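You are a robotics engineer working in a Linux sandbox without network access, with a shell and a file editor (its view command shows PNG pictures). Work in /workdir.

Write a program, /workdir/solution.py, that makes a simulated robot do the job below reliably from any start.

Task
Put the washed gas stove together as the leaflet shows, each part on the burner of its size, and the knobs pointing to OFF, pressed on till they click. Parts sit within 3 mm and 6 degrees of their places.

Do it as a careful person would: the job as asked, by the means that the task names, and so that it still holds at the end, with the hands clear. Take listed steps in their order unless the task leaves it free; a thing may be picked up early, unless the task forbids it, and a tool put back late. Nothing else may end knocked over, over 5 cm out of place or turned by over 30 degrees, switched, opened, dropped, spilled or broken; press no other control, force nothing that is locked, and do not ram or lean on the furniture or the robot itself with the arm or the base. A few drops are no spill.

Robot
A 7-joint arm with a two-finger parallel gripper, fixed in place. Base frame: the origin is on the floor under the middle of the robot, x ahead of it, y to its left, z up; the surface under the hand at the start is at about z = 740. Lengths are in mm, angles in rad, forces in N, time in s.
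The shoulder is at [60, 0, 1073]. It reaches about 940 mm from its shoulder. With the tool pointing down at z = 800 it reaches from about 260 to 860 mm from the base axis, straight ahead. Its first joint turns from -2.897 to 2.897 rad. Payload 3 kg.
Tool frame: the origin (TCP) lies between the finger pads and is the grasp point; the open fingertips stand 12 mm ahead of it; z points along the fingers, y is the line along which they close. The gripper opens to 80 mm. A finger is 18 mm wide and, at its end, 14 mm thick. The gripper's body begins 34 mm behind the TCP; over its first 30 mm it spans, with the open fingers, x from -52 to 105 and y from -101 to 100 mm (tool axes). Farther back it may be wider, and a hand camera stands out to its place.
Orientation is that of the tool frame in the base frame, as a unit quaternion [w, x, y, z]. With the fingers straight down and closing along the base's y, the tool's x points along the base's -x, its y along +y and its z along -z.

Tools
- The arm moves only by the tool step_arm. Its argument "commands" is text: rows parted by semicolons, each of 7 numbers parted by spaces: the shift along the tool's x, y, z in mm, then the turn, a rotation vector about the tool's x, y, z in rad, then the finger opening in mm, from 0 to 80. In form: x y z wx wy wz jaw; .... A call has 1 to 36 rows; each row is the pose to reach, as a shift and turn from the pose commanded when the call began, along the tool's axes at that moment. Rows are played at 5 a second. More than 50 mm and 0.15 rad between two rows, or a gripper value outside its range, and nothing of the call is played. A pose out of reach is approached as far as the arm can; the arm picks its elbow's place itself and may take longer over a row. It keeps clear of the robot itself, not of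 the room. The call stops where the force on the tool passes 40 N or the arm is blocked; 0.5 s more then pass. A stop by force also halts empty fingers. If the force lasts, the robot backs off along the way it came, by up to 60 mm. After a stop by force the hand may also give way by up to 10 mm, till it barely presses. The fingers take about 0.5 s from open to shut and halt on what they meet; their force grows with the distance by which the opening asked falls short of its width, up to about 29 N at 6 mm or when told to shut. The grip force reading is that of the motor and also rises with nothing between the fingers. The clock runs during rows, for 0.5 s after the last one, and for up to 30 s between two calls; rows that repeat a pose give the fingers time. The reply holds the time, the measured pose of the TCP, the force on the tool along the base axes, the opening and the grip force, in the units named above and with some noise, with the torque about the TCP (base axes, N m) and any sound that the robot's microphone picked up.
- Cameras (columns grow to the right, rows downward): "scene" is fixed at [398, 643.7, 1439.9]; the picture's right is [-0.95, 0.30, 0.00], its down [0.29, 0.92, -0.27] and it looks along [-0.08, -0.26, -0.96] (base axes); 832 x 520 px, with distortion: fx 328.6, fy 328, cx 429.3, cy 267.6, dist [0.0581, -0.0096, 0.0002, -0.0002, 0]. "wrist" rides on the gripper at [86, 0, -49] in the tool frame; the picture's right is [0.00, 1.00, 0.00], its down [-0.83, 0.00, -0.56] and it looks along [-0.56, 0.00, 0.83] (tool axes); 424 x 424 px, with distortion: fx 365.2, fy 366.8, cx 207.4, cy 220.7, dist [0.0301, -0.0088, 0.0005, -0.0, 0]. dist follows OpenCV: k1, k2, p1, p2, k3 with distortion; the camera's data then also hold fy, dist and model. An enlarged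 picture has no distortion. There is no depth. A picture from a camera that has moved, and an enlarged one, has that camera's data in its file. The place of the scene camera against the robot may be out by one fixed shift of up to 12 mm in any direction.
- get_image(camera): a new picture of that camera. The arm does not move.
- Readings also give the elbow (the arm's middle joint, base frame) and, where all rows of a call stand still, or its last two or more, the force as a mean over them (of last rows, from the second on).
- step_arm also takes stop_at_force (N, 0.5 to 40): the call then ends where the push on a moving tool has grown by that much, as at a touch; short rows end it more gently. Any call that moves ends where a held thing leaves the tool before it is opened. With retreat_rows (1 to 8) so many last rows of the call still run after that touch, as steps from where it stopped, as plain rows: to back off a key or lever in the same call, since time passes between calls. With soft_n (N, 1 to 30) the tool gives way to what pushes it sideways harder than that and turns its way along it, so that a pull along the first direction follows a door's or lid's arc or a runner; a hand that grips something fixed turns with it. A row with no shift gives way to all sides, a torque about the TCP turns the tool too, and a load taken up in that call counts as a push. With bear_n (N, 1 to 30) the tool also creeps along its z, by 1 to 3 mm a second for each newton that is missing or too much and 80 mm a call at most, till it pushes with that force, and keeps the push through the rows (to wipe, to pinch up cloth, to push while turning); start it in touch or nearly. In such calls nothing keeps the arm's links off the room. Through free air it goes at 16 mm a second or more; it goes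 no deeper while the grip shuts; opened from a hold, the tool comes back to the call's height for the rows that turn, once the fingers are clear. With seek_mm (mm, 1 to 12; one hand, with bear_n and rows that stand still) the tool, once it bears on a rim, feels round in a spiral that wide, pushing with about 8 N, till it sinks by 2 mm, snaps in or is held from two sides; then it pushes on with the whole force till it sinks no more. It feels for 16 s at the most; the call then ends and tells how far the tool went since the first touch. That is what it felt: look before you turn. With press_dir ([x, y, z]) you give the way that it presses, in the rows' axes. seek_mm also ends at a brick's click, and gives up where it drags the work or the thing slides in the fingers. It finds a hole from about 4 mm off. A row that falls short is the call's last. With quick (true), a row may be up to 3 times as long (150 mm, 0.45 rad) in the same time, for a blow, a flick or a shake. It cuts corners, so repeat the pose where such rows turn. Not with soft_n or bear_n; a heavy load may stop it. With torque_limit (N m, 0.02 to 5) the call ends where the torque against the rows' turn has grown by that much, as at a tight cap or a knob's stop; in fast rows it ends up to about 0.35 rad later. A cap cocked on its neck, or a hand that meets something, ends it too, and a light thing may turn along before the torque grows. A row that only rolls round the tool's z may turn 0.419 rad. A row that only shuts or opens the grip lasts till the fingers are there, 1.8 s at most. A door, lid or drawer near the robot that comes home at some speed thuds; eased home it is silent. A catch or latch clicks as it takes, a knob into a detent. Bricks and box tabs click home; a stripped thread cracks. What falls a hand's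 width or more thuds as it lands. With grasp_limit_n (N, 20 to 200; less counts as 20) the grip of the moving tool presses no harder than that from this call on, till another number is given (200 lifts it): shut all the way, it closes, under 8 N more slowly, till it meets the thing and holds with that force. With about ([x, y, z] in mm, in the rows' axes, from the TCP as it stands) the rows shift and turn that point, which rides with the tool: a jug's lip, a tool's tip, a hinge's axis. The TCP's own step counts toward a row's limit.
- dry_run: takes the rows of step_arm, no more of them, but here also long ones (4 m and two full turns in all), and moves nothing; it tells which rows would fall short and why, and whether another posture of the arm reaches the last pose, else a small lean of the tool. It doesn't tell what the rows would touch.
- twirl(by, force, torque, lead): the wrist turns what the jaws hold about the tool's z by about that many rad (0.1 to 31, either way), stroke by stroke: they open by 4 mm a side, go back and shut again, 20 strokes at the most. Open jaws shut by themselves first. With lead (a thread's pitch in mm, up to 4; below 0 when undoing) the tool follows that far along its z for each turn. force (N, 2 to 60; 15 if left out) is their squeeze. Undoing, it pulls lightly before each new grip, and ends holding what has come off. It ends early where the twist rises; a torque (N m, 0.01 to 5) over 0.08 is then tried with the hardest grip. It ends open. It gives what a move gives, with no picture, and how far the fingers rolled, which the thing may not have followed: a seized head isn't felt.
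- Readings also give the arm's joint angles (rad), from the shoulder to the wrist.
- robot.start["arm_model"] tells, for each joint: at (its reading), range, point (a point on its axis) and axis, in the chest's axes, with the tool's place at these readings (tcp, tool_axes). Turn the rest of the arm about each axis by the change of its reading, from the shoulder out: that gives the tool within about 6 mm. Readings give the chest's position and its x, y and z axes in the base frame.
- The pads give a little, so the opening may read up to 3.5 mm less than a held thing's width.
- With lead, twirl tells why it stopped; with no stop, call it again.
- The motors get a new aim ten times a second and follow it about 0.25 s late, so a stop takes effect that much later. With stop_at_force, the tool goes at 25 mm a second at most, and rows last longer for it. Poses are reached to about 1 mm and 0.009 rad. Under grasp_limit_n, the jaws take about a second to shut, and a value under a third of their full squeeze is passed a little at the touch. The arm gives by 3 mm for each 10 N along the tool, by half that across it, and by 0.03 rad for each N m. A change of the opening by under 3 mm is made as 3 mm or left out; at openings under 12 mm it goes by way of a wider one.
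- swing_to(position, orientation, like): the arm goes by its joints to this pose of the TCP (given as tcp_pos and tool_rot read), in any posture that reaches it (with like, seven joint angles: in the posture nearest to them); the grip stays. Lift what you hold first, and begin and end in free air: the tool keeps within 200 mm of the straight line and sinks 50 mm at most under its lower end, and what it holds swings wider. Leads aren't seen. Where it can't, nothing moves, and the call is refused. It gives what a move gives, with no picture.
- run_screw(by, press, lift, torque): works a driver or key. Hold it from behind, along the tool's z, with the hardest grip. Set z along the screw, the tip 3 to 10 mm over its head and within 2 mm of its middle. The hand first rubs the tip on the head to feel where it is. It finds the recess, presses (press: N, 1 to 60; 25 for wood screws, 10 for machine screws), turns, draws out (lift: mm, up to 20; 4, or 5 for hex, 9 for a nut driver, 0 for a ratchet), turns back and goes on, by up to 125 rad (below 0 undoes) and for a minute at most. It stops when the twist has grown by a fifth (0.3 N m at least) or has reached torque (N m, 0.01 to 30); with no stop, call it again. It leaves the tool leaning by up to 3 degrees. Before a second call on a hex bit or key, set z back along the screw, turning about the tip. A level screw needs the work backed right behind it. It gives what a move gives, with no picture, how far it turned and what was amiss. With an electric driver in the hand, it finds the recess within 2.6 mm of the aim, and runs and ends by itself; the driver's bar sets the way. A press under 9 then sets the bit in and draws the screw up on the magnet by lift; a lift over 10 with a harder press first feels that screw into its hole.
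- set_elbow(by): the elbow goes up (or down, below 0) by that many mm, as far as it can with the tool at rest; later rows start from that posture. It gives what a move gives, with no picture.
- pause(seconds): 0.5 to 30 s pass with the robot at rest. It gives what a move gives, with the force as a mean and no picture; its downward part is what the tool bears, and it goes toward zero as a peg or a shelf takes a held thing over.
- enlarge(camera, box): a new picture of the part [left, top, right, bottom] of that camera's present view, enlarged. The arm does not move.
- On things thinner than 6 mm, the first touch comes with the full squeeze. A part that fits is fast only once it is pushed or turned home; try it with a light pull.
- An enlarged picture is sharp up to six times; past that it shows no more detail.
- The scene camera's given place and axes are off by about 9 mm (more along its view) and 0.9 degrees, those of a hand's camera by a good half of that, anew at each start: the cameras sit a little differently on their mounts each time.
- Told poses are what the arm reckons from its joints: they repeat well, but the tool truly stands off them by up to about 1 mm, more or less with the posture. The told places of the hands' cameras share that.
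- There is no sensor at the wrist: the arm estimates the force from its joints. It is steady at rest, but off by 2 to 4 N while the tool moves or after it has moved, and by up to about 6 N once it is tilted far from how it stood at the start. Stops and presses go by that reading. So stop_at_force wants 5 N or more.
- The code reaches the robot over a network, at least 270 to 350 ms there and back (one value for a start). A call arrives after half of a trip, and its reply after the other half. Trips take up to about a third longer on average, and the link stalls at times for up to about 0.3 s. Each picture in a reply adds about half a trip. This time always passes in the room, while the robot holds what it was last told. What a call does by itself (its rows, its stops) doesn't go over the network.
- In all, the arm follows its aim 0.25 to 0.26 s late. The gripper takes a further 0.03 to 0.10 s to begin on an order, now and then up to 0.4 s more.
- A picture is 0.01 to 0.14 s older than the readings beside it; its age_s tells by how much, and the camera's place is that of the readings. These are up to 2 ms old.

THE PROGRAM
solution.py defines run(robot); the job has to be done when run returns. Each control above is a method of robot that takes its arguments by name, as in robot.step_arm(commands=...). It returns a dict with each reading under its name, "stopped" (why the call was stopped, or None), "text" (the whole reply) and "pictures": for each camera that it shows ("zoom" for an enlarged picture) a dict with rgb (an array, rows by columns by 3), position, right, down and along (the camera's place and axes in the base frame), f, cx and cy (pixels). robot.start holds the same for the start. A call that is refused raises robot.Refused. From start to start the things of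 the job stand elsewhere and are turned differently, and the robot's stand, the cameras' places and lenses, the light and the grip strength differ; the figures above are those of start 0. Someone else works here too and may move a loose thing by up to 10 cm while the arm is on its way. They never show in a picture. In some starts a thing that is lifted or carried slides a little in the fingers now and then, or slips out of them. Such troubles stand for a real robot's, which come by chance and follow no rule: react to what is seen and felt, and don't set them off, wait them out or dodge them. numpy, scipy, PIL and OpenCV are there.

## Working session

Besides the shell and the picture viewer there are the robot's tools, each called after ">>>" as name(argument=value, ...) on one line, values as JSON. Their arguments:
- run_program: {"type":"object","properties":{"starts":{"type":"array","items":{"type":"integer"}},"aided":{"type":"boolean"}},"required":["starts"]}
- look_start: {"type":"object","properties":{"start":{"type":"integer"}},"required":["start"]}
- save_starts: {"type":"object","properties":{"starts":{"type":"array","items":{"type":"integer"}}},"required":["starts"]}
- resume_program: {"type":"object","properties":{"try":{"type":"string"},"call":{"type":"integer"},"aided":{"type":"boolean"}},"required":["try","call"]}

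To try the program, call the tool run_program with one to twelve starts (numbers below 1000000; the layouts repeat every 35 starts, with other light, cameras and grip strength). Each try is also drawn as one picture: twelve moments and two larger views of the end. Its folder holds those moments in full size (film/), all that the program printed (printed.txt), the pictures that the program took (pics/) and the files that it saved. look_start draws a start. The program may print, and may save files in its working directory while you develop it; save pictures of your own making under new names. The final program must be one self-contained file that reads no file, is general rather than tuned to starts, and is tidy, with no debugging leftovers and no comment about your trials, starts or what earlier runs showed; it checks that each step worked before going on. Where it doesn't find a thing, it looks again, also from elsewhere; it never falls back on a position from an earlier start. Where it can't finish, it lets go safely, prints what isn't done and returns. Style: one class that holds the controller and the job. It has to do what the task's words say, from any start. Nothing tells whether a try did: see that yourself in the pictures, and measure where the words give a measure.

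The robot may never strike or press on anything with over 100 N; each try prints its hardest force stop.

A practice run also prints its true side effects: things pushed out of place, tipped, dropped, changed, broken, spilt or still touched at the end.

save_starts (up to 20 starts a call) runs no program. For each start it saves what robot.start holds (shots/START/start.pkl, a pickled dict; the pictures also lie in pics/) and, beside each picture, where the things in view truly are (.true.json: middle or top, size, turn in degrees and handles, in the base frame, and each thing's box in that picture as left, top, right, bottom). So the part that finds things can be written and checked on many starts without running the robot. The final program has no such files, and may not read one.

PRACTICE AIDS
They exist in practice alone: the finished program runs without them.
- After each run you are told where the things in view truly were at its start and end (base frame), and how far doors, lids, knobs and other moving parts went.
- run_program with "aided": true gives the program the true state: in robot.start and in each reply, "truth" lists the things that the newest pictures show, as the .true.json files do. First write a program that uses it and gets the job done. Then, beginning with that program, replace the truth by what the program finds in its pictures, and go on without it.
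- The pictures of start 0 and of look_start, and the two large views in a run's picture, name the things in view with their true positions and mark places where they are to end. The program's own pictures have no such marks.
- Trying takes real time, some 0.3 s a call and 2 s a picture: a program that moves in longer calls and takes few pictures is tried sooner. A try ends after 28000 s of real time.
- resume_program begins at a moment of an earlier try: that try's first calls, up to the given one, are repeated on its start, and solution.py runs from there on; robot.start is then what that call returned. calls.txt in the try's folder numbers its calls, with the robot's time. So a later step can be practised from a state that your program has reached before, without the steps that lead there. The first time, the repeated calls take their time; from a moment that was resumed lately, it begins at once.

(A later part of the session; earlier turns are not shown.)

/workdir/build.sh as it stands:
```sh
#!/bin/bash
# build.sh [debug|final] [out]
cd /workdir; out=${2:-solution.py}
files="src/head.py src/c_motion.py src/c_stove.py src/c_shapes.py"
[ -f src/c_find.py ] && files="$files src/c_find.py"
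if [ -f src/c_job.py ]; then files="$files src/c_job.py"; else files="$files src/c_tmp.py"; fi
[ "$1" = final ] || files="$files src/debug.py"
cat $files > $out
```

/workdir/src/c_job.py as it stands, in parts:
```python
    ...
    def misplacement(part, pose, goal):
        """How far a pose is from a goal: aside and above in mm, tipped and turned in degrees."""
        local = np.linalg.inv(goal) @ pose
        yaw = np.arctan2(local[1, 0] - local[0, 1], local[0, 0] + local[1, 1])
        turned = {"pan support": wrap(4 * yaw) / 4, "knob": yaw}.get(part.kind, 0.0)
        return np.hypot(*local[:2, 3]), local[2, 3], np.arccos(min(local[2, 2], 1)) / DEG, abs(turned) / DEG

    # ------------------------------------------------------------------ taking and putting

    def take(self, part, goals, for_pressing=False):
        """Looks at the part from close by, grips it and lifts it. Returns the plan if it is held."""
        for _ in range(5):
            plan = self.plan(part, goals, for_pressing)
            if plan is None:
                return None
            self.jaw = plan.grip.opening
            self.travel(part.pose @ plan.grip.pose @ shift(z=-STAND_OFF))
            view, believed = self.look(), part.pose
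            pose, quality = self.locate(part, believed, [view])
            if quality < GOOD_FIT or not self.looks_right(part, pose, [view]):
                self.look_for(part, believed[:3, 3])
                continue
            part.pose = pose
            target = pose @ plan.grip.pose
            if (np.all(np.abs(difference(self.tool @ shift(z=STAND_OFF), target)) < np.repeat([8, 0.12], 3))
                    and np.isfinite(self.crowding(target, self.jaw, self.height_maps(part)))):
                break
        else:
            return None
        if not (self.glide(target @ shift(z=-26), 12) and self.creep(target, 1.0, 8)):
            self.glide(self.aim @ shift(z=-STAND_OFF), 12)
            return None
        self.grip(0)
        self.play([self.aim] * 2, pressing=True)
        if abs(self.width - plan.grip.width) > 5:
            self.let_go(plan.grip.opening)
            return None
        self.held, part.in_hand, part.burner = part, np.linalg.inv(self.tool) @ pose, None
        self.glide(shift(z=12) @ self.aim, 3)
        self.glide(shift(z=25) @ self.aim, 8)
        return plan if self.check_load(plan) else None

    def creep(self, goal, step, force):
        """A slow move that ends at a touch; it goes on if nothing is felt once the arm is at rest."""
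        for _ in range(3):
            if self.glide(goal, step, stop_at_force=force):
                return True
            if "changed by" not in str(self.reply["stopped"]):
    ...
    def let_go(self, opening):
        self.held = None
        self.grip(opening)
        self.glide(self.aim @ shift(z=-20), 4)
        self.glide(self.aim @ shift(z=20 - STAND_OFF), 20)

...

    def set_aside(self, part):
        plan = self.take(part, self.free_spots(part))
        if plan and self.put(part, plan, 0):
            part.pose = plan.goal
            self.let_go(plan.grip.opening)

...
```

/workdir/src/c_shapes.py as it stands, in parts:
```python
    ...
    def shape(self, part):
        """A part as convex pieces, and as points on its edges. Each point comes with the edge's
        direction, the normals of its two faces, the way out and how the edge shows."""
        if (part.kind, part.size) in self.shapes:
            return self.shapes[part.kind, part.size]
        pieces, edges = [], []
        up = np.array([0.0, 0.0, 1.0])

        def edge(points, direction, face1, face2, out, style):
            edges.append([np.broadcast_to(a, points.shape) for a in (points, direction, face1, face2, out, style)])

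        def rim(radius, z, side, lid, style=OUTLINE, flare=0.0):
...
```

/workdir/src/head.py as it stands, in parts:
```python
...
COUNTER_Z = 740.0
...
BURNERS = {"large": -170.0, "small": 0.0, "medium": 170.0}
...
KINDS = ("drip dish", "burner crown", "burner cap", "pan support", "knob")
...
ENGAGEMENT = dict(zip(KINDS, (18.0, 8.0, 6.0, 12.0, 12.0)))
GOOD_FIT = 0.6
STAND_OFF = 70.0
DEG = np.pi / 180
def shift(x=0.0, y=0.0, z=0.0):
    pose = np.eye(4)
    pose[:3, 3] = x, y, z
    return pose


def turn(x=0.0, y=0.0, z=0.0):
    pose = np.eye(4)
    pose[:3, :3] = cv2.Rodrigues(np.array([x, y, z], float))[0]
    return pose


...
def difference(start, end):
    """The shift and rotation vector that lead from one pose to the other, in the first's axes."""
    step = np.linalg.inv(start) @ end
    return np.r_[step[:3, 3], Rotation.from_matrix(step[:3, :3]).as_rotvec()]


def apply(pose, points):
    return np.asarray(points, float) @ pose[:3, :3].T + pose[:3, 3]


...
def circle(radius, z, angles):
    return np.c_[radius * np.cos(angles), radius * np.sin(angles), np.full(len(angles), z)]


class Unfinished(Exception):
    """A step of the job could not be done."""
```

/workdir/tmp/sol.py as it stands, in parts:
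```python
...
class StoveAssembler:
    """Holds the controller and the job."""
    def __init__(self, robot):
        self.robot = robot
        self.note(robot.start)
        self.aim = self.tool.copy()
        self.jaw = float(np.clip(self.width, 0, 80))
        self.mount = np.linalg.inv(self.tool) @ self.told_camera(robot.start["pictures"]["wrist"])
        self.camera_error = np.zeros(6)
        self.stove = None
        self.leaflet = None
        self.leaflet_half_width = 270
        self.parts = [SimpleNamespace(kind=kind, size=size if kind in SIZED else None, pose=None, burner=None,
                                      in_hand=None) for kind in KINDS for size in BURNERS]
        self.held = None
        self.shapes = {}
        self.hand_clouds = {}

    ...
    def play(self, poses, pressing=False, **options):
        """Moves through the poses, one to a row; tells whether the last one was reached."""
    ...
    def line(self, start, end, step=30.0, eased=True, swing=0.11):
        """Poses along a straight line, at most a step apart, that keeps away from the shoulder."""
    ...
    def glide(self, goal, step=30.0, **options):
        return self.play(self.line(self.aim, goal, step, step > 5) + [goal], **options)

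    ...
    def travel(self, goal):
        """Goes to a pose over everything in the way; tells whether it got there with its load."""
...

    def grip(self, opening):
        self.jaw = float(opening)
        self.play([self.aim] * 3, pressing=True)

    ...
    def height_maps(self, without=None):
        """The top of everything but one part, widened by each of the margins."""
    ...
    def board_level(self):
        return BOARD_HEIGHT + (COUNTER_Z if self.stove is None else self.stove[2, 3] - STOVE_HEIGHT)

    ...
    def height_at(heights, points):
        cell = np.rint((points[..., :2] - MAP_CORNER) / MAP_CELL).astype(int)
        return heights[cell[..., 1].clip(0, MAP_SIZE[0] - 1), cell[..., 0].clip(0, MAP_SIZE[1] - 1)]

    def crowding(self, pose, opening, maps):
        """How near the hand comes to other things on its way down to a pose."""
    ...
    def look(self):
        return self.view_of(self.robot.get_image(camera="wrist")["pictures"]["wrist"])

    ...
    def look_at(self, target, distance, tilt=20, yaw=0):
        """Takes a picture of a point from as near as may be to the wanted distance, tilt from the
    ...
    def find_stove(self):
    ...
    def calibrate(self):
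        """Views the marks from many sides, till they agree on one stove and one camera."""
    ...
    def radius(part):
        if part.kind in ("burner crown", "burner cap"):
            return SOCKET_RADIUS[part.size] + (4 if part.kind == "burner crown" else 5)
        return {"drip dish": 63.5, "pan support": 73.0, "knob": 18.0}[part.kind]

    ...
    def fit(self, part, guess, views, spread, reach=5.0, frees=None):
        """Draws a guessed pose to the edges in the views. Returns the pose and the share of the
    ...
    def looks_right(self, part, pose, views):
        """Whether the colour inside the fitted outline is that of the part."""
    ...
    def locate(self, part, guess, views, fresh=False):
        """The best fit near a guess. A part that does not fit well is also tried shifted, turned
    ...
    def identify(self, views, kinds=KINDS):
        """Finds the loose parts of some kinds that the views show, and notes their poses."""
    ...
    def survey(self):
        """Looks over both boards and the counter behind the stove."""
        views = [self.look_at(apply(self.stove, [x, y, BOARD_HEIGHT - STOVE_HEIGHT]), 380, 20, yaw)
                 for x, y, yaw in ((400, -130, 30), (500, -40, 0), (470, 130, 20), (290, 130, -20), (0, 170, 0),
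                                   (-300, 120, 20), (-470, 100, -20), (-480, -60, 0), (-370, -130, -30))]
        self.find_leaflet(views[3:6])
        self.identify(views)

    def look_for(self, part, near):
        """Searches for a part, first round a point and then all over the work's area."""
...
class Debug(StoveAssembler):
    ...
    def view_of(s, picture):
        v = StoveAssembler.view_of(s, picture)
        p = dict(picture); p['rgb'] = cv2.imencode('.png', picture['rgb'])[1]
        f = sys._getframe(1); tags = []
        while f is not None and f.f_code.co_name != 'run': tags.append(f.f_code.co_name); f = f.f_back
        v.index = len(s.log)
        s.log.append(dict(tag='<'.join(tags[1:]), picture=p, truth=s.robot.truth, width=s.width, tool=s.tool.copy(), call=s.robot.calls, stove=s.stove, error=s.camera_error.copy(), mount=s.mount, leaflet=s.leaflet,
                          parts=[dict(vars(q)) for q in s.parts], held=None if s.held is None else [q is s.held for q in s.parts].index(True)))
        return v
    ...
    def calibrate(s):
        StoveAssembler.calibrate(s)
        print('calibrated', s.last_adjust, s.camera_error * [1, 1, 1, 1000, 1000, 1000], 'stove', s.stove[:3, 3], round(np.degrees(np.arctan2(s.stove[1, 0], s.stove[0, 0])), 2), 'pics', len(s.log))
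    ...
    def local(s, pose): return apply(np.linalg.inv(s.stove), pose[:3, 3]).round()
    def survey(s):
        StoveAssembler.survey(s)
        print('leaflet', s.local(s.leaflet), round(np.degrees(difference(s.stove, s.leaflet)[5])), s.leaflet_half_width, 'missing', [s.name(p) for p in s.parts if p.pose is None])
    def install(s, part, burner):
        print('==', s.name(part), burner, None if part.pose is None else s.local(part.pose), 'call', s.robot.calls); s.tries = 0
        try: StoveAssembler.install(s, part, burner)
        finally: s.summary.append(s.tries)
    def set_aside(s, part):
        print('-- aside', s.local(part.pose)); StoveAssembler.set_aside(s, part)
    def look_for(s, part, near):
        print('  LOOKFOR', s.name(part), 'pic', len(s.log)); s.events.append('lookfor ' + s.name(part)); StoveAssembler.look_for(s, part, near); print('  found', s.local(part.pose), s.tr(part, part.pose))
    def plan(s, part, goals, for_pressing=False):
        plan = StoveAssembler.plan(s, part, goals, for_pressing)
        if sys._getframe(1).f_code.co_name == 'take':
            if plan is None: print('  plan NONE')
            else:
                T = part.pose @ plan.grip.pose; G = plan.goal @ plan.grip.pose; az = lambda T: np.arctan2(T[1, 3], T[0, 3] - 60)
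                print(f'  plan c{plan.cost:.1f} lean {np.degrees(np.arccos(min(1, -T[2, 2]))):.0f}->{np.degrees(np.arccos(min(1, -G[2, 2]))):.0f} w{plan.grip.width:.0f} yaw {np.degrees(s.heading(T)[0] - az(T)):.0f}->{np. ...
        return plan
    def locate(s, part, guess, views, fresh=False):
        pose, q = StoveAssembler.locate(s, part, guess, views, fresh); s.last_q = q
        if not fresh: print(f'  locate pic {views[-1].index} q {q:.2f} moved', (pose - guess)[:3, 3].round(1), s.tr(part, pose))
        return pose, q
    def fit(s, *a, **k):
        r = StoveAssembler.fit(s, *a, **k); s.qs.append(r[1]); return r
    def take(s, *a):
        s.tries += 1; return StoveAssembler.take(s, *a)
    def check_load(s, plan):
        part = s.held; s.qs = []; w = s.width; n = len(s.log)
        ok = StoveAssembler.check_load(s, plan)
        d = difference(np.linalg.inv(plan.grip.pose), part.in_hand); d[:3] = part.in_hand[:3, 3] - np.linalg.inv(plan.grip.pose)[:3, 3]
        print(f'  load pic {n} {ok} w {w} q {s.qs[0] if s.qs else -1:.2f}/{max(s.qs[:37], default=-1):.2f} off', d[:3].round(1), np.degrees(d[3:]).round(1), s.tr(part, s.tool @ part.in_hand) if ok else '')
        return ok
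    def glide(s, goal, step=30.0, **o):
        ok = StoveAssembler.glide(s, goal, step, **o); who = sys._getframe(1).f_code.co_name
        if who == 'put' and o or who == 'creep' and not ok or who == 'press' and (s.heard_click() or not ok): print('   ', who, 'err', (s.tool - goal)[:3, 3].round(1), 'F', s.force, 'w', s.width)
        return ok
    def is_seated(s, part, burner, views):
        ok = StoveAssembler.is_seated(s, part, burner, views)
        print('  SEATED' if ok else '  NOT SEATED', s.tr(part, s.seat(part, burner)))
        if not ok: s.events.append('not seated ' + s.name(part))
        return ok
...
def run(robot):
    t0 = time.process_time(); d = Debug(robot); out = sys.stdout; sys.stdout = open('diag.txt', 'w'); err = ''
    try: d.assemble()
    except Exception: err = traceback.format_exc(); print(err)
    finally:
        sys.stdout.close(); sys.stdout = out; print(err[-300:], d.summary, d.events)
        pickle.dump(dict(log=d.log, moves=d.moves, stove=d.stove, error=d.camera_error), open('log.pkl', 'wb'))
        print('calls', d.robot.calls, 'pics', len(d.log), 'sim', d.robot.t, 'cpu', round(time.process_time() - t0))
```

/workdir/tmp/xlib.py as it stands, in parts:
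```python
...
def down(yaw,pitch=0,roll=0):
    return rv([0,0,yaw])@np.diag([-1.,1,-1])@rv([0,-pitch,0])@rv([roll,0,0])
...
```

```bash
cd /workdir && python - <<'EOF'
p='src/c_job.py'; s=open(p).read()
a=s.index("    # ------------------------------------------------------------------ taking and putting")
s=s[:a]+'''    # ------------------------------------------------------------------ taking and putting

    def approach(self, part, goals, for_pressing):
        """Brings the open hand before a part, till a close look confirms the planned grip."""
        for _ in range(6):
            plan = self.plan(part, goals, for_pressing)
            if plan is None:
                break
            self.jaw = plan.grip.opening
            self.travel(part.pose @ plan.grip.pose @ shift(z=-STAND_OFF))
            view = self.look()
            pose, quality = self.locate(part, part.pose, [view])
            if quality < GOOD_FIT or not self.looks_right(part, pose, [view]):
                self.look_for(part, part.pose[:3, 3])
                continue
            part.pose = pose
            target = pose @ plan.grip.pose
            if (np.all(np.abs(difference(self.tool @ shift(z=STAND_OFF), target)) < np.repeat([8, 0.12], 3))
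                    and np.isfinite(self.crowding(target, self.jaw, self.height_maps(part)))):
                return plan
        return None

    def take(self, part, goals, for_pressing=False):
        """Grips a part and lifts it. If it is held, returns the goal that suits the grip."""
        plan = self.approach(part, goals, for_pressing)
        if plan is None:
            return None
        target = part.pose @ plan.grip.pose
        if not (self.glide(target @ shift(z=-26), 12) and self.creep(target)):
            self.glide(self.aim @ shift(z=-STAND_OFF), 12)
            return None
        self.grip(0, 5)
        self.hold = SimpleNamespace(grip=plan.grip, origin=part.pose)
        if not self.fingers_full():
            self.let_go()
            return None
        self.held, part.in_hand, part.burner = part, np.linalg.inv(self.tool) @ part.pose, None
        start = self.aim
        self.play(self.line(start, shift(z=12) @ start, 3) + self.line(shift(z=12) @ start, shift(z=37) @ start, 8))
        return plan.goal if self.check_load() else None

    def creep(self, goal):
        """A slow move that gives up only at a touch that is felt again and again."""
        return any(self.glide(goal, 1.0, stop_at_force=force) for force in (8, 9))

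    def fingers_full(self):
        return abs(self.width - self.hold.grip.width) < 4.5

    def let_go(self):
        self.held = None
        self.grip(self.hold.grip.opening, 3)
        start = self.aim
        self.play(self.line(start, start @ shift(z=-20), 4)
                  + self.line(start @ shift(z=-20), start @ shift(z=-STAND_OFF), 20))

    def fit_in_hand(self, part, view):
        """The held part's pose and how well it fits; it may have slid or turned in the fingers."""
        spread = (3, 3, 3, 0.02, 0.02, 0.02) if part.kind == "knob" else (4, 4, 3, 0.06, 0.06, 0.05)
        stages = ([np.eye(4)], [shift(x) for x in (-12, -8, -4, 4, 8, 12)],
                  [shift(x, 0, z) @ turn(*axis) for x, z in product((-6, 0, 6), (0, 4))
                   for axis in ((0, 0), (0, -0.15), (0, 0.15), (-0.1, 0), (0.1, 0))])
        pose, quality = self.tool @ part.in_hand, -1.0
        for slides in stages:
            other = max((self.fit(part, self.tool @ slide @ part.in_hand, [view], spread, 3.5, [view.free])
                         for slide in slides), key=lambda fit: fit[1])
            if other[1] > quality + 0.05:
                pose, quality = other
            if quality > 0.82:
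                break
        return pose, quality

    def check_load(self):
        """Measures how the part sits in the fingers. If it is gone, it is searched for."""
        part = self.held
        if self.fingers_full():
            pose, quality = self.fit_in_hand(part, self.look())
            if quality > GOOD_FIT:
                part.in_hand = np.linalg.inv(self.tool) @ pose
            if quality > GOOD_FIT or self.hold.grip.width > 0:
                return True
        self.let_go()
        self.look_for(part, (self.tool @ shift(z=STAND_OFF) @ part.in_hand)[:3, 3])
        return False

    def put(self, goal, engagement):
        """Carries the held part to a goal and lowers it there till it is borne, trying a little to
        each side if it catches on the way in. Tells whether it rests there, still in the fingers."""
        part, rests = self.held, False
        for offset in (np.zeros(3), *circle(1.6, 0, np.arange(0, 360, 90) * DEG),
                       *circle(3.0, 0, np.arange(30, 360, 60) * DEG)):
            hover = shift(z=engagement + 16) @ goal @ np.linalg.inv(part.in_hand)
            rests = self.glide(hover, 6) if rests else self.travel(hover)
            if not self.check_load():
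                return False
            if rests:
                target = shift(*offset) @ goal @ np.linalg.inv(part.in_hand)
                above, entry = shift(z=engagement + 5) @ target, shift(z=engagement + 3) @ target
                if self.play(self.line(self.aim, above, 4, False) + self.line(above, entry, 1.5, False) + [entry]):
                    self.glide(shift(z=-3) @ target, 0.8, stop_at_force=6)
                if self.tool[2, 3] - target[2, 3] < 0.5 * max(engagement, 8):
                    break
        part.pose = self.tool @ part.in_hand
        return rests

    def put_back(self):
        """Returns a part that is still held to where it was taken, or else sets it straight down."""
        if self.held and not self.put(self.hold.origin, 0) and self.held:
            self.glide(shift(z=self.board_level() - self.held.pose[2, 3]) @ self.aim, 1.5, stop_at_force=6)
        if self.held:
            self.let_go()

    def press(self):
        """Pushes the held knob down its stem, a little at a time, till it clicks."""
        start = self.aim
        for _ in range(12):
            if self.heard_click() or not self.glide(shift(z=-1.5) @ self.aim, 0.55, pressing=True):
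                break
        clicked = self.heard_click()
        self.glide(shift(z=self.tool[2, 3] - start[2, 3] + 0.5) @ start, 2, pressing=True)
        return clicked

    def heard_click(self):
        return any(sound in line for line in self.reply["text"].splitlines() if "heard" in line
                   for sound in ("snap", "click"))

    def is_seated(self, part, burner, view):
        """Measures a part on its seat, if need be from a second side. One that is not in place
        counts as loose again."""
        seat = min(self.seats(part, burner), key=lambda seat: np.abs(seat - part.pose).max())
        views = [view]
        for again in (False, True):
            if again:
                views.append(self.look_at(seat[:3, 3], 110 + 1.5 * self.radius(part), 34, 75))
            pose, quality = self.locate(part, seat, views)
            aside, above, tipped, turned = self.misplacement(part, pose, seat)
            if quality > 0.55 and aside < 2.6 and abs(above) < 2.6 and tipped < 4.5 and turned < 4.5:
                part.pose, part.burner = seat, burner
                return True
        part.pose, part.burner = pose, None
        return False

    def free_spots(self, part):
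        """Poses on the front of the top plate at which a knob can stand till its turn."""
        heights = self.height_maps(part)[0]
        spots = [self.stove @ shift(x, -120) for x in (-85, 85, 228)]
        return [spot @ turn(z=yaw * DEG) for spot in spots for yaw in range(-75, 136, 15)
                if self.height_at(heights, apply(spot, circle(12, 0, np.arange(8)))).max() < spot[2, 3] + 1]

    def set_aside(self, part):
        goal = self.take(part, self.free_spots(part))
        if goal is not None and self.put(goal, 0):
            self.let_go()
            return True
        self.put_back()
        return False

    def effort(self, part, goals, for_pressing=False):
        plan = self.plan(part, goals, for_pressing)
        return np.inf if plan is None else plan.cost

    def rescue_knobs(self):
        """Sets aside at once any knob that the assembled burners would put out of reach."""
        others, knobs = self.parts[:-3], self.parts[-3:]
        for knob in knobs:
            if knob.pose is None:
                continue
            lying = [part.pose for part in others]
            for part, burner in zip(others, cycle(BURNERS)):
                part.pose = self.seat(part, burner)
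            later = min(self.effort(knob, self.seats(knob, "small"), True), self.effort(knob, self.free_spots(knob)))
            for part, pose in zip(others, lying):
                part.pose = pose
            if later > 6 and self.effort(knob, self.free_spots(knob)) < later - 2:
                self.set_aside(knob)

    def install(self, part, burner):
        """One try at taking a part and seating it; tells whether it worked."""
        knob, seats = part.kind == "knob", self.seats(part, burner)
        if part.pose is None:
            self.look_for(part, self.stove[:3, 3])
        if knob and self.effort(part, seats, True) > 7 and not self.set_aside(part):
            return False
        goal = self.take(part, seats, knob)
        if goal is None or not self.put(goal, ENGAGEMENT[part.kind]):
            self.put_back()
            return False
        clicked = not knob or self.press()
        self.let_go()
        if self.is_seated(part, burner, self.look()) and not clicked:
            part.burner = None
        return part.burner is not None

    # ------------------------------------------------------------------ the job

    @staticmethod
    def name(part):
        return f"{part.size} {part.kind}" if part.size else part.kind

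    def install_all(self, kind):
        """Seats the parts of one kind; one that gives trouble waits behind the others."""
        while loose := [part for part in self.parts if part.kind == kind and not part.burner]:
            part = min(loose, key=lambda part: (part.failures, part.pose is None))
            if part.failures >= 7:
                raise Unfinished(f"the {self.name(part)} could not be seated")
            taken = [other.burner for other in self.parts if other.kind == kind]
            free = [burner for burner in BURNERS if burner not in taken]
            if not self.install(part, part.size or free[0]):
                part.failures += 1
                self.identify([self.look_at(part.pose[:3, 3], 330, 22, 70 * (part.failures % 3) - 50)])

    def inspect(self):
        """Looks at the supports and knobs once more; tells whether all are still in place."""
        for burner, x in BURNERS.items():
            view = self.look_at(apply(self.stove, [x, -50, 20]), 290, 20, 0)
            for part in self.parts[-6:]:
                if part.burner == burner:
                    self.is_seated(part, burner, view)
        return all(part.burner for part in self.parts)

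    def assemble(self):
        self.find_stove()
        self.calibrate()
        self.survey()
        self.rescue_knobs()
        for _ in range(3):
            for kind in KINDS:
                self.install_all(kind)
            if self.inspect():
                return

    def run(self):
        """Does the job, ends with the hand empty and clear, and prints what is left undone."""
        for step in (self.assemble, self.put_back):
            try:
                step()
            except (Unfinished, self.robot.Refused) as reason:
                print(f"Stopped: {reason}")
        self.glide(shift(z=max(0.0, COUNTER_Z + 240 - self.aim[2, 3])) @ self.aim)
        undone = [self.name(part) for part in self.parts if not part.burner]
        print(f"Not done: {', '.join(undone)}" if undone else "The stove is put together.")


def run(robot):
    StoveAssembler(robot).run()
'''
open(p,'w').write(s)
p='src/c_motion.py'; s=open(p).read()
s=s.replace('''    def grip(self, opening):
        self.jaw = float(opening)
        self.play([self.aim] * 3, pressing=True)''','''    def grip(self, opening, rows):
        self.jaw = float(opening)
        self.play([self.aim] * rows, pressing=True)''')
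open(p,'w').write(s)
p='src/head.py'; s=open(p).read()
s=s.replace("in_hand=None) for kind","in_hand=None, failures=0) for kind").replace("        self.held = None\n","        self.held = None\n        self.hold = None\n")
open(p,'w').write(s)

p='src/debug.py'; s=open(p).read()
a=s.index("    def install(s, part, burner):"); b=s.index("    def set_aside")
s=s[:a]+'''    def install(s, part, burner):
        print('==', s.name(part), burner, None if part.pose is None else s.local(part.pose), 'call', s.robot.calls)
        ok = StoveAssembler.install(s, part, burner)
        if not ok: s.events.append('FAIL ' + s.name(part))
        return ok
'''+s[b:]
s=s.replace("print('-- aside', s.local(part.pose)); StoveAssembler.set_aside(s, part)","print('-- aside', s.local(part.pose)); s.events.append('aside'); return StoveAssembler.set_aside(s, part)")
s=s.replace("if sys._getframe(1).f_code.co_name == 'take':","if sys._getframe(1).f_code.co_name == 'approach':")
s=s.replace('''    def take(s, *a):
        s.tries += 1; return StoveAssembler.take(s, *a)
''','')
s=s.replace("def check_load(s, plan):","def check_load(s):").replace("StoveAssembler.check_load(s, plan)","StoveAssembler.check_load(s); plan = s.hold")
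s=s.replace("        if who == 'put' and o or who == 'creep' and not ok or","        if who == 'put' and o and s.tool[2, 3] - goal[2, 3] > 7: s.events.append('catch ' + s.name(s.held))\n        if who == 'put' and o or who == '<genexpr>' and not ok or")
s=s.replace("def is_seated(s, part, burner, views):","def is_seated(s, part, burner, view):").replace("StoveAssembler.is_seated(s, part, burner, views)","StoveAssembler.is_seated(s, part, burner, view)")
s=s.replace("try: d.assemble()","try: d.run()").replace("print(err[-300:], d.summary, d.events)","print(err[-300:], open('diag.txt').read().splitlines()[-1][:200], ['%s x%d' % (k, len(list(g))) for k, g in __import__('itertools').groupby(d.events)])")
s=s.replace("while f is not None and f.f_code.co_name != 'run'","while f is not None and f.f_code.co_name not in ('run', 'assemble')")
open(p,'w').write(s)
EOF
./build.sh debug; ./build.sh debug tmp/sol.py; python -m pyflakes solution.py 2>/dev/null; python -c "import ast;ast.parse(open('solution.py').read())"; cd tmp;  export OMP_NUM_THREADS=1;  timeout 500 python t9.py "burner cap" 015_start16 | cut -c10- | grep -v " H "; timeout 500 python t2.py 013_start3 013_start5 013_start10 013_start15 2>&1 | tail -12
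```

```text
16 86 L large q0.78 xy0.6 z0.4 t0.5 | q0.86 xy0.7 z-0.3 t3.1 | q0.87 xy0.7 z-0.2 t3.0
bad [0 1 1] median [0.89, 0.5, -0.02, 0.26] qmin 0.78
ad [0 4 1] median [0.9, 0.59, 0.41, 0.52] qmin 0.73
013_start5 12.3s 30 locates 5.2
  burner crown medium  tilt  23 q 0.95 err 3.0 tilt 23.1 dyaw 0.0
  knob         None    tilt   0 q 0.92 err 2.0 tilt 0.2 dyaw -3.4
  false [] wrong dish [np.float64(0.57), np.float64(0.6), np.float64(0.6), np.float64(0.71), np.float64(0.74), np.float64(0.84)]
013_start10 18.0s 39 locates 9.9
  drip dish    small   tilt   0 q 0.69 err 2.4 tilt 4.1 dyaw 0.0
  burner crown small   tilt  29 q 0.98 err 2.3 tilt 29.1 dyaw 0.0
  knob         None    tilt   0 q 0.89 err 1.9 tilt 0.1 dyaw -3.9
  false [] wrong dish [np.float64(0.47), np.float64(0.53), np.float64(0.54), np.float64(0.64), np.float64(0.7), np.float64(0.78)]
013_start15 18.0s 33 locates 7.2
  knob         None    tilt  17 q 0.88 err 1.2 tilt 18.7 dyaw -0.5
  false [] wrong dish [np.float64(0.51), np.float64(0.53), np.float64(0.54), np.float64(0.65), np.float64(0.68), np.float64(0.77)]
```

>>> run_program(starts=[0,6,10,19], aided=true)

```text
start 0: the program ran to its end; ended at 93 s after 50 calls; force stops 0; side effects: none; picture: runs/016_start0/film.png
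truly, at the start (base frame, mm): gas stove middle [417.0, 389.0, 782.0], turned -45.0 degrees; large drip dish middle [833.0, 43.0, 754.0], turned -46.0 degrees; large burner crown middle [223.0, 760.0, 758.0], turned -45.0 degrees; large burner cap middle [727.0, 110.0, 755.0], turned -46.0 degrees; pan support middle [-21.0, 700.0, 775.0], turned -45.0 degrees; small drip dish middle [722.0, -65.0, 754.0], turned -46.0 degrees; small burner crown middle [32.0, 583.0, 758.0], turned -45.0 degrees; small burner cap middle [718.0, 219.0, 755.0], turned -46.0 degrees; pan support middle [155.0, 643.0, 775.0], turned -30.0 degrees; medium drip dish middle [579.0, 63.0, 754.0], turned -50.0 degrees; medium burner crown middle [93.0, 525.0, 758.0], turned -45.0 degrees; medium burner cap middle [643.0, 163.0, 755.0], turned 121.0 degrees; pan support middle [99.0, 820.0, 775.0], turned -15.0 degrees; stove knob middle [279.0, 697.0, 761.0], turned -45.0 degrees; stove knob middle [763.0, 277.0, 761.0], turned -127.0 degrees; stove knob middle [791.0, 194.0, 761.0], turned -26.0 degrees
truly, at the end (base frame, mm): gas stove middle [417.0, 389.0, 782.0], turned -45.0 degrees; large drip dish middle [833.0, 43.0, 754.0], turned -46.0 degrees; large burner crown middle [223.0, 760.0, 758.0], turned -45.0 degrees; large burner cap middle [727.0, 110.0, 755.0], turned -46.0 degrees; pan support middle [-21.0, 700.0, 775.0], turned -45.0 degrees; small drip dish middle [722.0, -65.0, 754.0], turned -46.0 degrees; small burner crown middle [32.0, 583.0, 758.0], turned -45.0 degrees; small burner cap middle [718.0, 219.0, 755.0], turned -46.0 degrees; pan support middle [155.0, 643.0, 775.0], turned -30.0 degrees; medium drip dish middle [579.0, 63.0, 754.0], turned -50.0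 degrees; medium burner crown middle [93.0, 525.0, 758.0], turned -45.0 degrees; medium burner cap middle [643.0, 163.0, 755.0], turned 121.0 degrees; pan support middle [99.0, 820.0, 775.0], turned -15.0 degrees; stove knob middle [279.0, 697.0, 761.0], turned -45.0 degrees; stove knob middle [763.0, 277.0, 761.0], turned -127.0 degrees; stove knob middle [791.0, 194.0, 761.0], turned -26.0 degrees
y=lambda part: (part.failures, part.pose is None))
  File "solution.py", line 1121, in <lambda>
    part = min(loose, key=lambda part: (part.failures, part.pose is None))
                                        ^^^^^^^^^^^^^
AttributeError: 'types.SimpleNamespace' object has no attribute 'failures'
  []
calls 50 pics 25 sim 92.5 cpu 24

start 6: the program ran to its end; ended at 82 s after 44 calls; force stops 0; side effects: none; picture: runs/016_start6/film.png
truly, at the start (base frame, mm): gas stove middle [452.0, 283.0, 782.0], turned -45.0 degrees; large drip dish middle [875.0, -54.0, 754.0], turned -45.0 degrees; large burner crown middle [258.0, 654.0, 758.0], turned -45.0 degrees; large burner cap middle [767.0, 11.0, 755.0], turned -45.0 degrees; pan support middle [14.0, 594.0, 775.0], turned -45.0 degrees; small drip dish middle [765.0, -164.0, 754.0], turned -45.0 degrees; small burner crown middle [67.0, 477.0, 758.0], turned -45.0 degrees; small burner cap middle [757.0, 120.0, 755.0], turned -45.0 degrees; pan support middle [191.0, 537.0, 775.0], turned -30.0 degrees; medium drip dish middle [610.0, -76.0, 754.0], turned -157.0 degrees; medium burner crown middle [129.0, 419.0, 758.0], turned -45.0 degrees; medium burner cap middle [693.0, 71.0, 755.0], turned -45.0 degrees; pan support middle [134.0, 714.0, 775.0], turned -15.0 degrees; stove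 knob middle [344.0, 606.0, 761.0], turned -136.0 degrees; stove knob middle [934.0, 53.0, 761.0], turned 100.0 degrees; stove knob middle [817.0, 221.0, 758.0], turned 56.0 degrees
truly, at the end (base frame, mm): gas stove middle [452.0, 283.0, 782.0], turned -45.0 degrees; large drip dish middle [875.0, -54.0, 754.0], turned -45.0 degrees; large burner crown middle [258.0, 654.0, 758.0], turned -45.0 degrees; large burner cap middle [767.0, 11.0, 755.0], turned -45.0 degrees; pan support middle [14.0, 594.0, 775.0], turned -45.0 degrees; small drip dish middle [765.0, -164.0, 754.0], turned -45.0 degrees; small burner crown middle [67.0, 477.0, 758.0], turned -45.0 degrees; small burner cap middle [757.0, 120.0, 755.0], turned -45.0 degrees; pan support middle [191.0, 537.0, 775.0], turned -30.0 degrees; medium drip dish middle [610.0, -76.0, 754.0], turned -157.0 degrees; medium burner crown middle [129.0, 419.0, 758.0], turned -45.0 degrees; medium burner cap middle [693.0, 71.0, 755.0], turned -45.0 degrees; pan support middle [134.0, 714.0, 775.0], turned -15.0 degrees; stove knob middle [344.0, 606.0, 761.0], turned -136.0 degrees; stove knob middle [934.0, 53.0, 761.0], turned 100.0 degrees; stove knob middle [817.0, 221.0, 758.0], turned 56.0 degrees
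y=lambda part: (part.failures, part.pose is None))
  File "solution.py", line 1121, in <lambda>
    part = min(loose, key=lambda part: (part.failures, part.pose is None))
                                        ^^^^^^^^^^^^^
AttributeError: 'types.SimpleNamespace' object has no attribute 'failures'
  []
calls 44 pics 22 sim 80.9 cpu 29

start 10: the program ran to its end; ended at 95 s after 50 calls; force stops 0; side effects: none; picture: runs/016_start10/film.png
truly, at the start (base frame, mm): gas stove middle [401.0, 370.0, 782.0], turned -45.0 degrees; large drip dish middle [839.0, 52.0, 754.0], turned -45.0 degrees; large burner crown middle [223.0, 760.0, 758.0], turned -45.0 degrees; large burner cap middle [732.0, 117.0, 755.0], turned -45.0 degrees; pan support middle [-21.0, 700.0, 775.0], turned -45.0 degrees; small drip dish middle [730.0, -58.0, 754.0], turned -45.0 degrees; small burner crown middle [2.0, 549.0, 754.0], turned -99.0 degrees; small burner cap middle [742.0, 209.0, 755.0], turned 54.0 degrees; pan support middle [155.0, 643.0, 775.0], turned -30.0 degrees; medium drip dish middle [612.0, 53.0, 754.0], turned -45.0 degrees; medium burner crown middle [93.0, 525.0, 758.0], turned -45.0 degrees; medium burner cap middle [658.0, 177.0, 755.0], turned -45.0 degrees; pan support middle [99.0, 820.0, 775.0], turned -15.0 degrees; stove knob middle [279.0, 697.0, 761.0], turned -45.0 degrees; stove knob middle [874.0, 207.0, 761.0], turned 13.0 degrees; stove knob middle [753.0, 352.0, 753.0], turned 68.0 degrees
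truly, at the end (base frame, mm): gas stove middle [401.0, 370.0, 782.0], turned -45.0 degrees; large drip dish middle [839.0, 52.0, 754.0], turned -45.0 degrees; large burner crown middle [223.0, 760.0, 758.0], turned -45.0 degrees; large burner cap middle [732.0, 117.0, 755.0], turned -45.0 degrees; pan support middle [-21.0, 700.0, 775.0], turned -45.0 degrees; small drip dish middle [730.0, -58.0, 754.0], turned -45.0 degrees; small burner crown middle [2.0, 549.0, 754.0], turned -99.0 degrees; small burner cap middle [742.0, 209.0, 755.0], turned 54.0 degrees; pan support middle [155.0, 643.0, 775.0], turned -30.0 degrees; medium drip dish middle [612.0, 53.0, 754.0], turned -45.0 degrees; medium burner crown middle [93.0, 525.0, 758.0], turned -45.0 degrees; medium burner cap middle [658.0, 177.0, 755.0], turned -45.0 degrees; pan support middle [99.0, 820.0, 775.0], turned -15.0 degrees; stove knob middle [279.0, 697.0, 761.0], turned -45.0 degrees; stove knob middle [874.0, 207.0, 761.0], turned 13.0 degrees; stove knob middle [753.0, 352.0, 753.0], turned 68.0 degrees
y=lambda part: (part.failures, part.pose is None))
  File "solution.py", line 1121, in <lambda>
    part = min(loose, key=lambda part: (part.failures, part.pose is None))
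                                        ^^^^^^^^^^^^^
AttributeError: 'types.SimpleNamespace' object has no attribute 'failures'
  []
calls 50 pics 25 sim 94.2 cpu 28

start 19: the program ran to its end; ended at 154 s after 63 calls; force stops 0; side effects: none; picture: runs/016_start19/film.png
truly, at the start (base frame, mm): gas stove middle [417.0, 389.0, 782.0], turned -45.0 degrees; large drip dish middle [839.0, 52.0, 754.0], turned -45.0 degrees; large burner crown middle [223.0, 760.0, 758.0], turned -45.0 degrees; large burner cap middle [706.0, 100.0, 755.0], turned 144.0 degrees; pan support middle [-21.0, 700.0, 775.0], turned -45.0 degrees; small drip dish middle [689.0, -84.0, 754.0], turned 134.0 degrees; small burner crown middle [12.0, 540.0, 754.0], turned -69.0 degrees; small burner cap middle [721.0, 226.0, 755.0], turned -45.0 degrees; pan support middle [156.0, 643.0, 775.0], turned -30.0 degrees; medium drip dish middle [573.0, 33.0, 754.0], turned 1.0 degrees; medium burner crown middle [93.0, 525.0, 758.0], turned -45.0 degrees; medium burner cap middle [658.0, 177.0, 755.0], turned -45.0 degrees; pan support middle [99.0, 820.0, 775.0], turned -15.0 degrees; stove knob middle [303.0, 723.0, 761.0], turned 47.0 degrees; stove knob middle [776.0, 281.0, 761.0], turned -158.0 degrees; stove knob middle [690.0, 372.0, 753.0], turned -128.0 degrees
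truly, at the end (base frame, mm): gas stove middle [417.0, 389.0, 782.0], turned -45.0 degrees; large drip dish middle [839.0, 52.0, 754.0], turned -45.0 degrees; large burner crown middle [223.0, 760.0, 758.0], turned -45.0 degrees; large burner cap middle [706.0, 100.0, 755.0], turned 144.0 degrees; pan support middle [-21.0, 700.0, 775.0], turned -45.0 degrees; small drip dish middle [689.0, -84.0, 754.0], turned 134.0 degrees; small burner crown middle [12.0, 540.0, 754.0], turned -69.0 degrees; small burner cap middle [721.0, 226.0, 755.0], turned -45.0 degrees; pan support middle [156.0, 643.0, 775.0], turned -30.0 degrees; medium drip dish middle [573.0, 33.0, 754.0], turned 1.0 degrees; medium burner crown middle [93.0, 525.0, 758.0], turned -45.0 degrees; medium burner cap middle [658.0, 177.0, 755.0], turned -45.0 degrees; pan support middle [99.0, 820.0, 775.0], turned -15.0 degrees; stove knob middle [303.0, 723.0, 761.0], turned 47.0 degrees; stove knob middle [776.0, 281.0, 761.0], turned -158.0 degrees; stove knob middle [411.0, 262.0, 819.0], turned -121.0 degrees
y=lambda part: (part.failures, part.pose is None))
  File "solution.py", line 1121, in <lambda>
    part = min(loose, key=lambda part: (part.failures, part.pose is None))
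                                        ^^^^^^^^^^^^^
AttributeError: 'types.SimpleNamespace' object has no attribute 'failures'
  ['aside x1']
calls 63 pics 28 sim 153.3 cpu 26
```

```bash
cd /workdir && python - <<'EOF'
p='src/head.py'; s=open(p).read()
assert "in_hand=None) for kind" not in s
print(s[s.index("self.parts ="):s.index("self.shapes")])
EOF
grep -n "failures" src/*.py | head; grep -n "self.hold = " src/*.py
```

```text
src/c_job.py:283:            part = min(loose, key=lambda part: (part.failures, part.pose is None))
src/c_job.py:284:            if part.failures >= 7:
src/c_job.py:289:                part.failures += 1
src/c_job.py:290:                self.identify([self.look_at(part.pose[:3, 3], 330, 22, 70 * (part.failures % 3) - 50)])
src/c_job.py:114:        self.hold = SimpleNamespace(grip=plan.grip, origin=part.pose)Traceback (most recent call last):
  File "<stdin>", line 3, in <module>
ValueError: substring not found
```

```bash
cd /workdir && grep -n "in_hand=None\|self.held = None" src/*.py; sed -n 1,22p src/c_motion.py; tail -8 src/head.py
```

```text
src/c_job.py:131:        self.held = None
src/c_motion.py:15:                                      in_hand=None) for kind in KINDS for size in BURNERS]
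src/c_motion.py:16:        self.held = None
class StoveAssembler:
    """Holds the controller and the job."""

    def __init__(self, robot):
        self.robot = robot
        self.note(robot.start)
        self.aim = self.tool.copy()
        self.jaw = float(np.clip(self.width, 0, 80))
        self.mount = np.linalg.inv(self.tool) @ self.told_camera(robot.start["pictures"]["wrist"])
        self.camera_error = np.zeros(6)
        self.stove = None
        self.leaflet = None
        self.leaflet_half_width = 270
        self.parts = [SimpleNamespace(kind=kind, size=size if kind in SIZED else None, pose=None, burner=None,
                                      in_hand=None) for kind in KINDS for size in BURNERS]
        self.held = None
        self.shapes = {}
        self.hand_clouds = {}

    # ------------------------------------------------------------------ moving

    def note(self, reply):
def circle(radius, z, angles):
    return np.c_[radius * np.cos(angles), radius * np.sin(angles), np.full(len(angles), z)]


class Unfinished(Exception):
    """A step of the job could not be done."""
```

```bash
cd /workdir && cat > tmp/ed.py <<'EOF'
def rep(p,old,new,n=1):
    p='/workdir/src/'+p; s=open(p).read(); assert s.count(old)>=1 and (n==0 or s.count(old)==n),(p,s.count(old),old); open(p,'w').write(s.replace(old,new))
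def cut(p,a,b,new):
    p='/workdir/src/'+p; s=open(p).read(); i=s.index(a); j=len(s) if b is None else s.index(b,i); open(p,'w').write(s[:i]+new+s[j:])
EOF
cd tmp && python - <<'EOF'
from ed import *
rep('c_motion.py',"in_hand=None) for kind","in_hand=None, failures=0) for kind")
rep('c_motion.py',"        self.held = None\n","        self.held = None\n        self.hold = None\n")
EOF
cd .. && ./build.sh debug && grep -c "failures=0" solution.py; tail -5 runs/016_start19/diag.txt >/dev/null; grep -A8 aside runs/016_start19/diag.txt | cut -c1-150; grep -h "leaflet\|calib" runs/016*/diag.txt | cut -c1-150
```

```text
1
-- aside [205. 155. -66.]
  plan c5.6 lean 10->10 w36 yaw 22->23
  locate pic 25 q 0.91 moved [ 0.1  0.1 -0.9] vs truth [0.8 0.7 0.4] tilt 0.2/0 dyaw 1.6
  load pic 26 True w 35.0 q 0.99/0.99 off [-0.7 -0.1  0.7] [ 0.   0.1 -0. ] vs truth [1.2 0.8 0.2] tilt 0.2/0 dyaw 1.6
  load pic 27 True w 35.0 q 0.99/0.99 off [-0.7  0.1  0.7] [ 0.   0.1 -0. ] vs truth [ 0.9  0.7 -0.4] tilt 0.2/0 dyaw 0.7
    put err [ 0.  -0.2  2.3] F [ 2.1 -2.4  1.5] w 35.0
Traceback (most recent call last):
  File "solution.py", line 1257, in run
    try: d.run()
calibrated (11, 39, np.float64(0.115)) [ 1.09 -6.13  0.95 -0.41  3.81  5.87] stove [435.92 407.27 806.04] -45.01 pics 16
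leaflet [  8. 176. -66.] 8 216 missing []
calibrated (11, 38, np.float64(0.136)) [ 1.95 -2.93 -7.87  4.44 -9.33 -4.05] stove [418.94 388.24 806.86] -45.39 pics 16
leaflet [-40. 237. -66.] -7 216 missing []
calibrated (11, 38, np.float64(0.087)) [  1.28  -3.22   0.58  -0.22  -2.8  -12.18] stove [435.84 407.7  806.52] -44.99 pics 16
leaflet [-16. 199. -66.] 1 216 missing []
calibrated (11, 38, np.float64(0.188)) [ -1.68  -1.53 -13.03   6.26   1.47  -6.09] stove [471.43 302.46 806.96] -44.93 pics 13
leaflet [-16. 199. -66.] -9 216 missing []
```

>>> run_program(starts=[0,6,10,19], aided=true)

```text
start 0: the program ran to its end; ended at 812 s after 308 calls; force stops 0; side effects: none; picture: runs/017_start0/film.png
truly, at the start (base frame, mm): gas stove middle [417.0, 389.0, 782.0], turned -45.0 degrees; large drip dish middle [833.0, 43.0, 754.0], turned -46.0 degrees; large burner crown middle [223.0, 760.0, 758.0], turned -45.0 degrees; large burner cap middle [727.0, 110.0, 755.0], turned -46.0 degrees; pan support middle [-21.0, 700.0, 775.0], turned -45.0 degrees; small drip dish middle [722.0, -65.0, 754.0], turned -46.0 degrees; small burner crown middle [32.0, 583.0, 758.0], turned -45.0 degrees; small burner cap middle [718.0, 219.0, 755.0], turned -46.0 degrees; pan support middle [155.0, 643.0, 775.0], turned -30.0 degrees; medium drip dish middle [579.0, 63.0, 754.0], turned -50.0 degrees; medium burner crown middle [93.0, 525.0, 758.0], turned -45.0 degrees; medium burner cap middle [643.0, 163.0, 755.0], turned 121.0 degrees; pan support middle [99.0, 820.0, 775.0], turned -15.0 degrees; stove knob middle [279.0, 697.0, 761.0], turned -45.0 degrees; stove knob middle [763.0, 277.0, 761.0], turned -127.0 degrees; stove knob middle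 [791.0, 194.0, 761.0], turned -26.0 degrees
truly, at the end (base frame, mm): gas stove middle [417.0, 389.0, 782.0], turned -45.0 degrees; large drip dish middle [316.0, 526.0, 812.0], turned -159.0 degrees; large burner cap middle [317.0, 527.0, 837.0], turned -76.0 degrees; pan support middle [436.0, 408.0, 833.0], turned -135.0 degrees; small drip dish middle [436.0, 407.0, 812.0], turned 41.0 degrees; small burner crown middle [436.0, 407.0, 826.0], turned 0.0 degrees; small burner cap middle [435.0, 407.0, 837.0], turned -91.0 degrees; pan support middle [556.0, 287.0, 833.0], turned -135.0 degrees; medium drip dish middle [557.0, 288.0, 812.0], turned -78.0 degrees; medium burner crown middle [556.0, 288.0, 826.0], turned -150.0 degrees; medium burner cap middle [556.0, 287.0, 837.0], turned 122.0 degrees; pan support middle [315.0, 528.0, 833.0], turned 45.0 degrees; stove knob middle [464.0, 195.0, 823.0], turned -45.0 degrees; stove knob middle [223.0, 436.0, 823.0], turned -45.0 degrees; stove knob middle [344.0, 315.0, 823.0], turned -45.0 degrees; drip dish board middle [737.0, 78.0, 744.0], turned -46.0 degrees
 The stove is put together. ['FAIL large burner cap x1', 'aside x1']
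calls 308 pics 93 sim 812.3 cpu 47

start 6: the program ran to its end; ended at 889 s after 324 calls; force stops 0; side effects: none; picture: runs/017_start6/film.png
truly, at the start (base frame, mm): gas stove middle [452.0, 283.0, 782.0], turned -45.0 degrees; large drip dish middle [875.0, -54.0, 754.0], turned -45.0 degrees; large burner crown middle [258.0, 654.0, 758.0], turned -45.0 degrees; large burner cap middle [767.0, 11.0, 755.0], turned -45.0 degrees; pan support middle [14.0, 594.0, 775.0], turned -45.0 degrees; small drip dish middle [765.0, -164.0, 754.0], turned -45.0 degrees; small burner crown middle [67.0, 477.0, 758.0], turned -45.0 degrees; small burner cap middle [757.0, 120.0, 755.0], turned -45.0 degrees; pan support middle [191.0, 537.0, 775.0], turned -30.0 degrees; medium drip dish middle [610.0, -76.0, 754.0], turned -157.0 degrees; medium burner crown middle [129.0, 419.0, 758.0], turned -45.0 degrees; medium burner cap middle [693.0, 71.0, 755.0], turned -45.0 degrees; pan support middle [134.0, 714.0, 775.0], turned -15.0 degrees; stove knob middle [344.0, 606.0, 761.0], turned -136.0 degrees; stove knob middle [934.0, 53.0, 761.0], turned 100.0 degrees; stove knob middle [817.0, 221.0, 758.0], turned 56.0 degrees
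truly, at the end (base frame, mm): gas stove middle [453.0, 283.0, 782.0], turned -45.0 degrees; large drip dish middle [351.0, 422.0, 812.0], turned 90.0 degrees; large burner crown middle [350.0, 422.0, 826.0], turned -76.0 degrees; large burner cap middle [350.0, 423.0, 837.0], turned 18.0 degrees; pan support middle [472.0, 303.0, 833.0], turned -135.0 degrees; small drip dish middle [472.0, 302.0, 812.0], turned 18.0 degrees; small burner crown middle [471.0, 301.0, 826.0], turned -105.0 degrees; small burner cap middle [472.0, 302.0, 837.0], turned -89.0 degrees; pan support middle [592.0, 182.0, 833.0], turned -135.0 degrees; medium drip dish middle [591.0, 182.0, 812.0], turned 159.0 degrees; medium burner crown middle [592.0, 182.0, 826.0], turned -120.0 degrees; medium burner cap middle [592.0, 182.0, 837.0], turned -75.0 degrees; pan support middle [352.0, 423.0, 833.0], turned 45.0 degrees; stove knob middle [259.0, 330.0, 823.0], turned -45.0 degrees; stove knob middle [499.0, 89.0, 823.0], turned -45.0 degrees; stove knob middle [379.0, 209.0, 823.0], turned -45.0 degrees
 The stove is put together. ['lookfor large drip dish x1', 'FAIL large drip dish x1', 'catch knob x1', 'aside x2']
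calls 324 pics 97 sim 888.7 cpu 55

start 10: the program ran to its end; ended at 511 s after 185 calls; force stops 0; side effects: none; picture: runs/017_start10/film.png
truly, at the start (base frame, mm): gas stove middle [401.0, 370.0, 782.0], turned -45.0 degrees; large drip dish middle [839.0, 52.0, 754.0], turned -45.0 degrees; large burner crown middle [223.0, 760.0, 758.0], turned -45.0 degrees; large burner cap middle [732.0, 117.0, 755.0], turned -45.0 degrees; pan support middle [-21.0, 700.0, 775.0], turned -45.0 degrees; small drip dish middle [730.0, -58.0, 754.0], turned -45.0 degrees; small burner crown middle [2.0, 549.0, 754.0], turned -99.0 degrees; small burner cap middle [742.0, 209.0, 755.0], turned 54.0 degrees; pan support middle [155.0, 643.0, 775.0], turned -30.0 degrees; medium drip dish middle [612.0, 53.0, 754.0], turned -45.0 degrees; medium burner crown middle [93.0, 525.0, 758.0], turned -45.0 degrees; medium burner cap middle [658.0, 177.0, 755.0], turned -45.0 degrees; pan support middle [99.0, 820.0, 775.0], turned -15.0 degrees; stove knob middle [279.0, 697.0, 761.0], turned -45.0 degrees; stove knob middle [874.0, 207.0, 761.0], turned 13.0 degrees; stove knob middle [753.0, 352.0, 753.0], turned 68.0 degrees
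truly, at the end (base frame, mm): gas stove middle [401.0, 370.0, 782.0], turned -45.0 degrees; large drip dish middle [301.0, 509.0, 812.0], turned -159.0 degrees; large burner crown middle [300.0, 509.0, 826.0], turned -105.0 degrees; large burner cap middle [299.0, 509.0, 837.0], turned -77.0 degrees; pan support middle [-21.0, 700.0, 775.0], turned -45.0 degrees; small drip dish middle [420.0, 390.0, 812.0], turned 9.0 degrees; small burner crown middle [420.0, 389.0, 826.0], turned -119.0 degrees; small burner cap middle [742.0, 209.0, 755.0], turned 54.0 degrees; pan support middle [155.0, 644.0, 775.0], turned -30.0 degrees; medium drip dish middle [539.0, 268.0, 812.0], turned -85.0 degrees; medium burner crown middle [539.0, 268.0, 826.0], turned -60.0 degrees; medium burner cap middle [538.0, 268.0, 837.0], turned -46.0 degrees; pan support middle [99.0, 820.0, 775.0], turned -15.0 degrees; stove knob middle [279.0, 697.0, 761.0], turned -45.0 degrees; stove knob middle [874.0, 207.0, 761.0], turned 13.0 degrees; stove knob middle [753.0, 352.0, 753.0], turned 68.0 degrees
 Not done: small burner cap, pan support, pan support, pan support, knob, knob, knob ['catch large drip dish x2', 'catch small drip dish x1', 'FAIL small burner cap x7']
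calls 185 pics 66 sim 511.1 cpu 49

start 19: the program ran to its end; ended at 875 s after 320 calls; force stops 0; side effects: none; picture: runs/017_start19/film.png
truly, at the start (base frame, mm): gas stove middle [417.0, 389.0, 782.0], turned -45.0 degrees; large drip dish middle [839.0, 52.0, 754.0], turned -45.0 degrees; large burner crown middle [223.0, 760.0, 758.0], turned -45.0 degrees; large burner cap middle [706.0, 100.0, 755.0], turned 144.0 degrees; pan support middle [-21.0, 700.0, 775.0], turned -45.0 degrees; small drip dish middle [689.0, -84.0, 754.0], turned 134.0 degrees; small burner crown middle [12.0, 540.0, 754.0], turned -69.0 degrees; small burner cap middle [721.0, 226.0, 755.0], turned -45.0 degrees; pan support middle [156.0, 643.0, 775.0], turned -30.0 degrees; medium drip dish middle [573.0, 33.0, 754.0], turned 1.0 degrees; medium burner crown middle [93.0, 525.0, 758.0], turned -45.0 degrees; medium burner cap middle [658.0, 177.0, 755.0], turned -45.0 degrees; pan support middle [99.0, 820.0, 775.0], turned -15.0 degrees; stove knob middle [303.0, 723.0, 761.0], turned 47.0 degrees; stove knob middle [776.0, 281.0, 761.0], turned -158.0 degrees; stove knob middle [690.0, 372.0, 753.0], turned -128.0 degrees
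truly, at the end (base frame, mm): gas stove middle [417.0, 389.0, 782.0], turned -45.0 degrees; large drip dish middle [314.0, 528.0, 812.0], turned -93.0 degrees; large burner cap middle [316.0, 528.0, 837.0], turned 114.0 degrees; pan support middle [315.0, 528.0, 833.0], turned -135.0 degrees; small drip dish middle [436.0, 407.0, 812.0], turned -120.0 degrees; small burner crown middle [435.0, 407.0, 826.0], turned -122.0 degrees; small burner cap middle [436.0, 407.0, 837.0], turned -90.0 degrees; pan support middle [557.0, 287.0, 833.0], turned -135.0 degrees; medium drip dish middle [556.0, 287.0, 812.0], turned -39.0 degrees; medium burner crown middle [556.0, 287.0, 826.0], turned -90.0 degrees; medium burner cap middle [556.0, 287.0, 837.0], turned -90.0 degrees; pan support middle [436.0, 408.0, 833.0], turned 45.0 degrees; stove knob middle [344.0, 315.0, 823.0], turned -45.0 degrees; stove knob middle [223.0, 436.0, 823.0], turned -45.0 degrees; stove knob middle [464.0, 195.0, 823.0], turned -44.0 degrees; drip dish board middle [742.0, 85.0, 744.0], turned -45.0 degrees
 The stove is put together. ['lookfor small drip dish x1', 'FAIL small drip dish x1', 'aside x1', 'FAIL knob x1', 'aside x1', 'catch knob x1']
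calls 320 pics 97 sim 875.0 cpu 49
```

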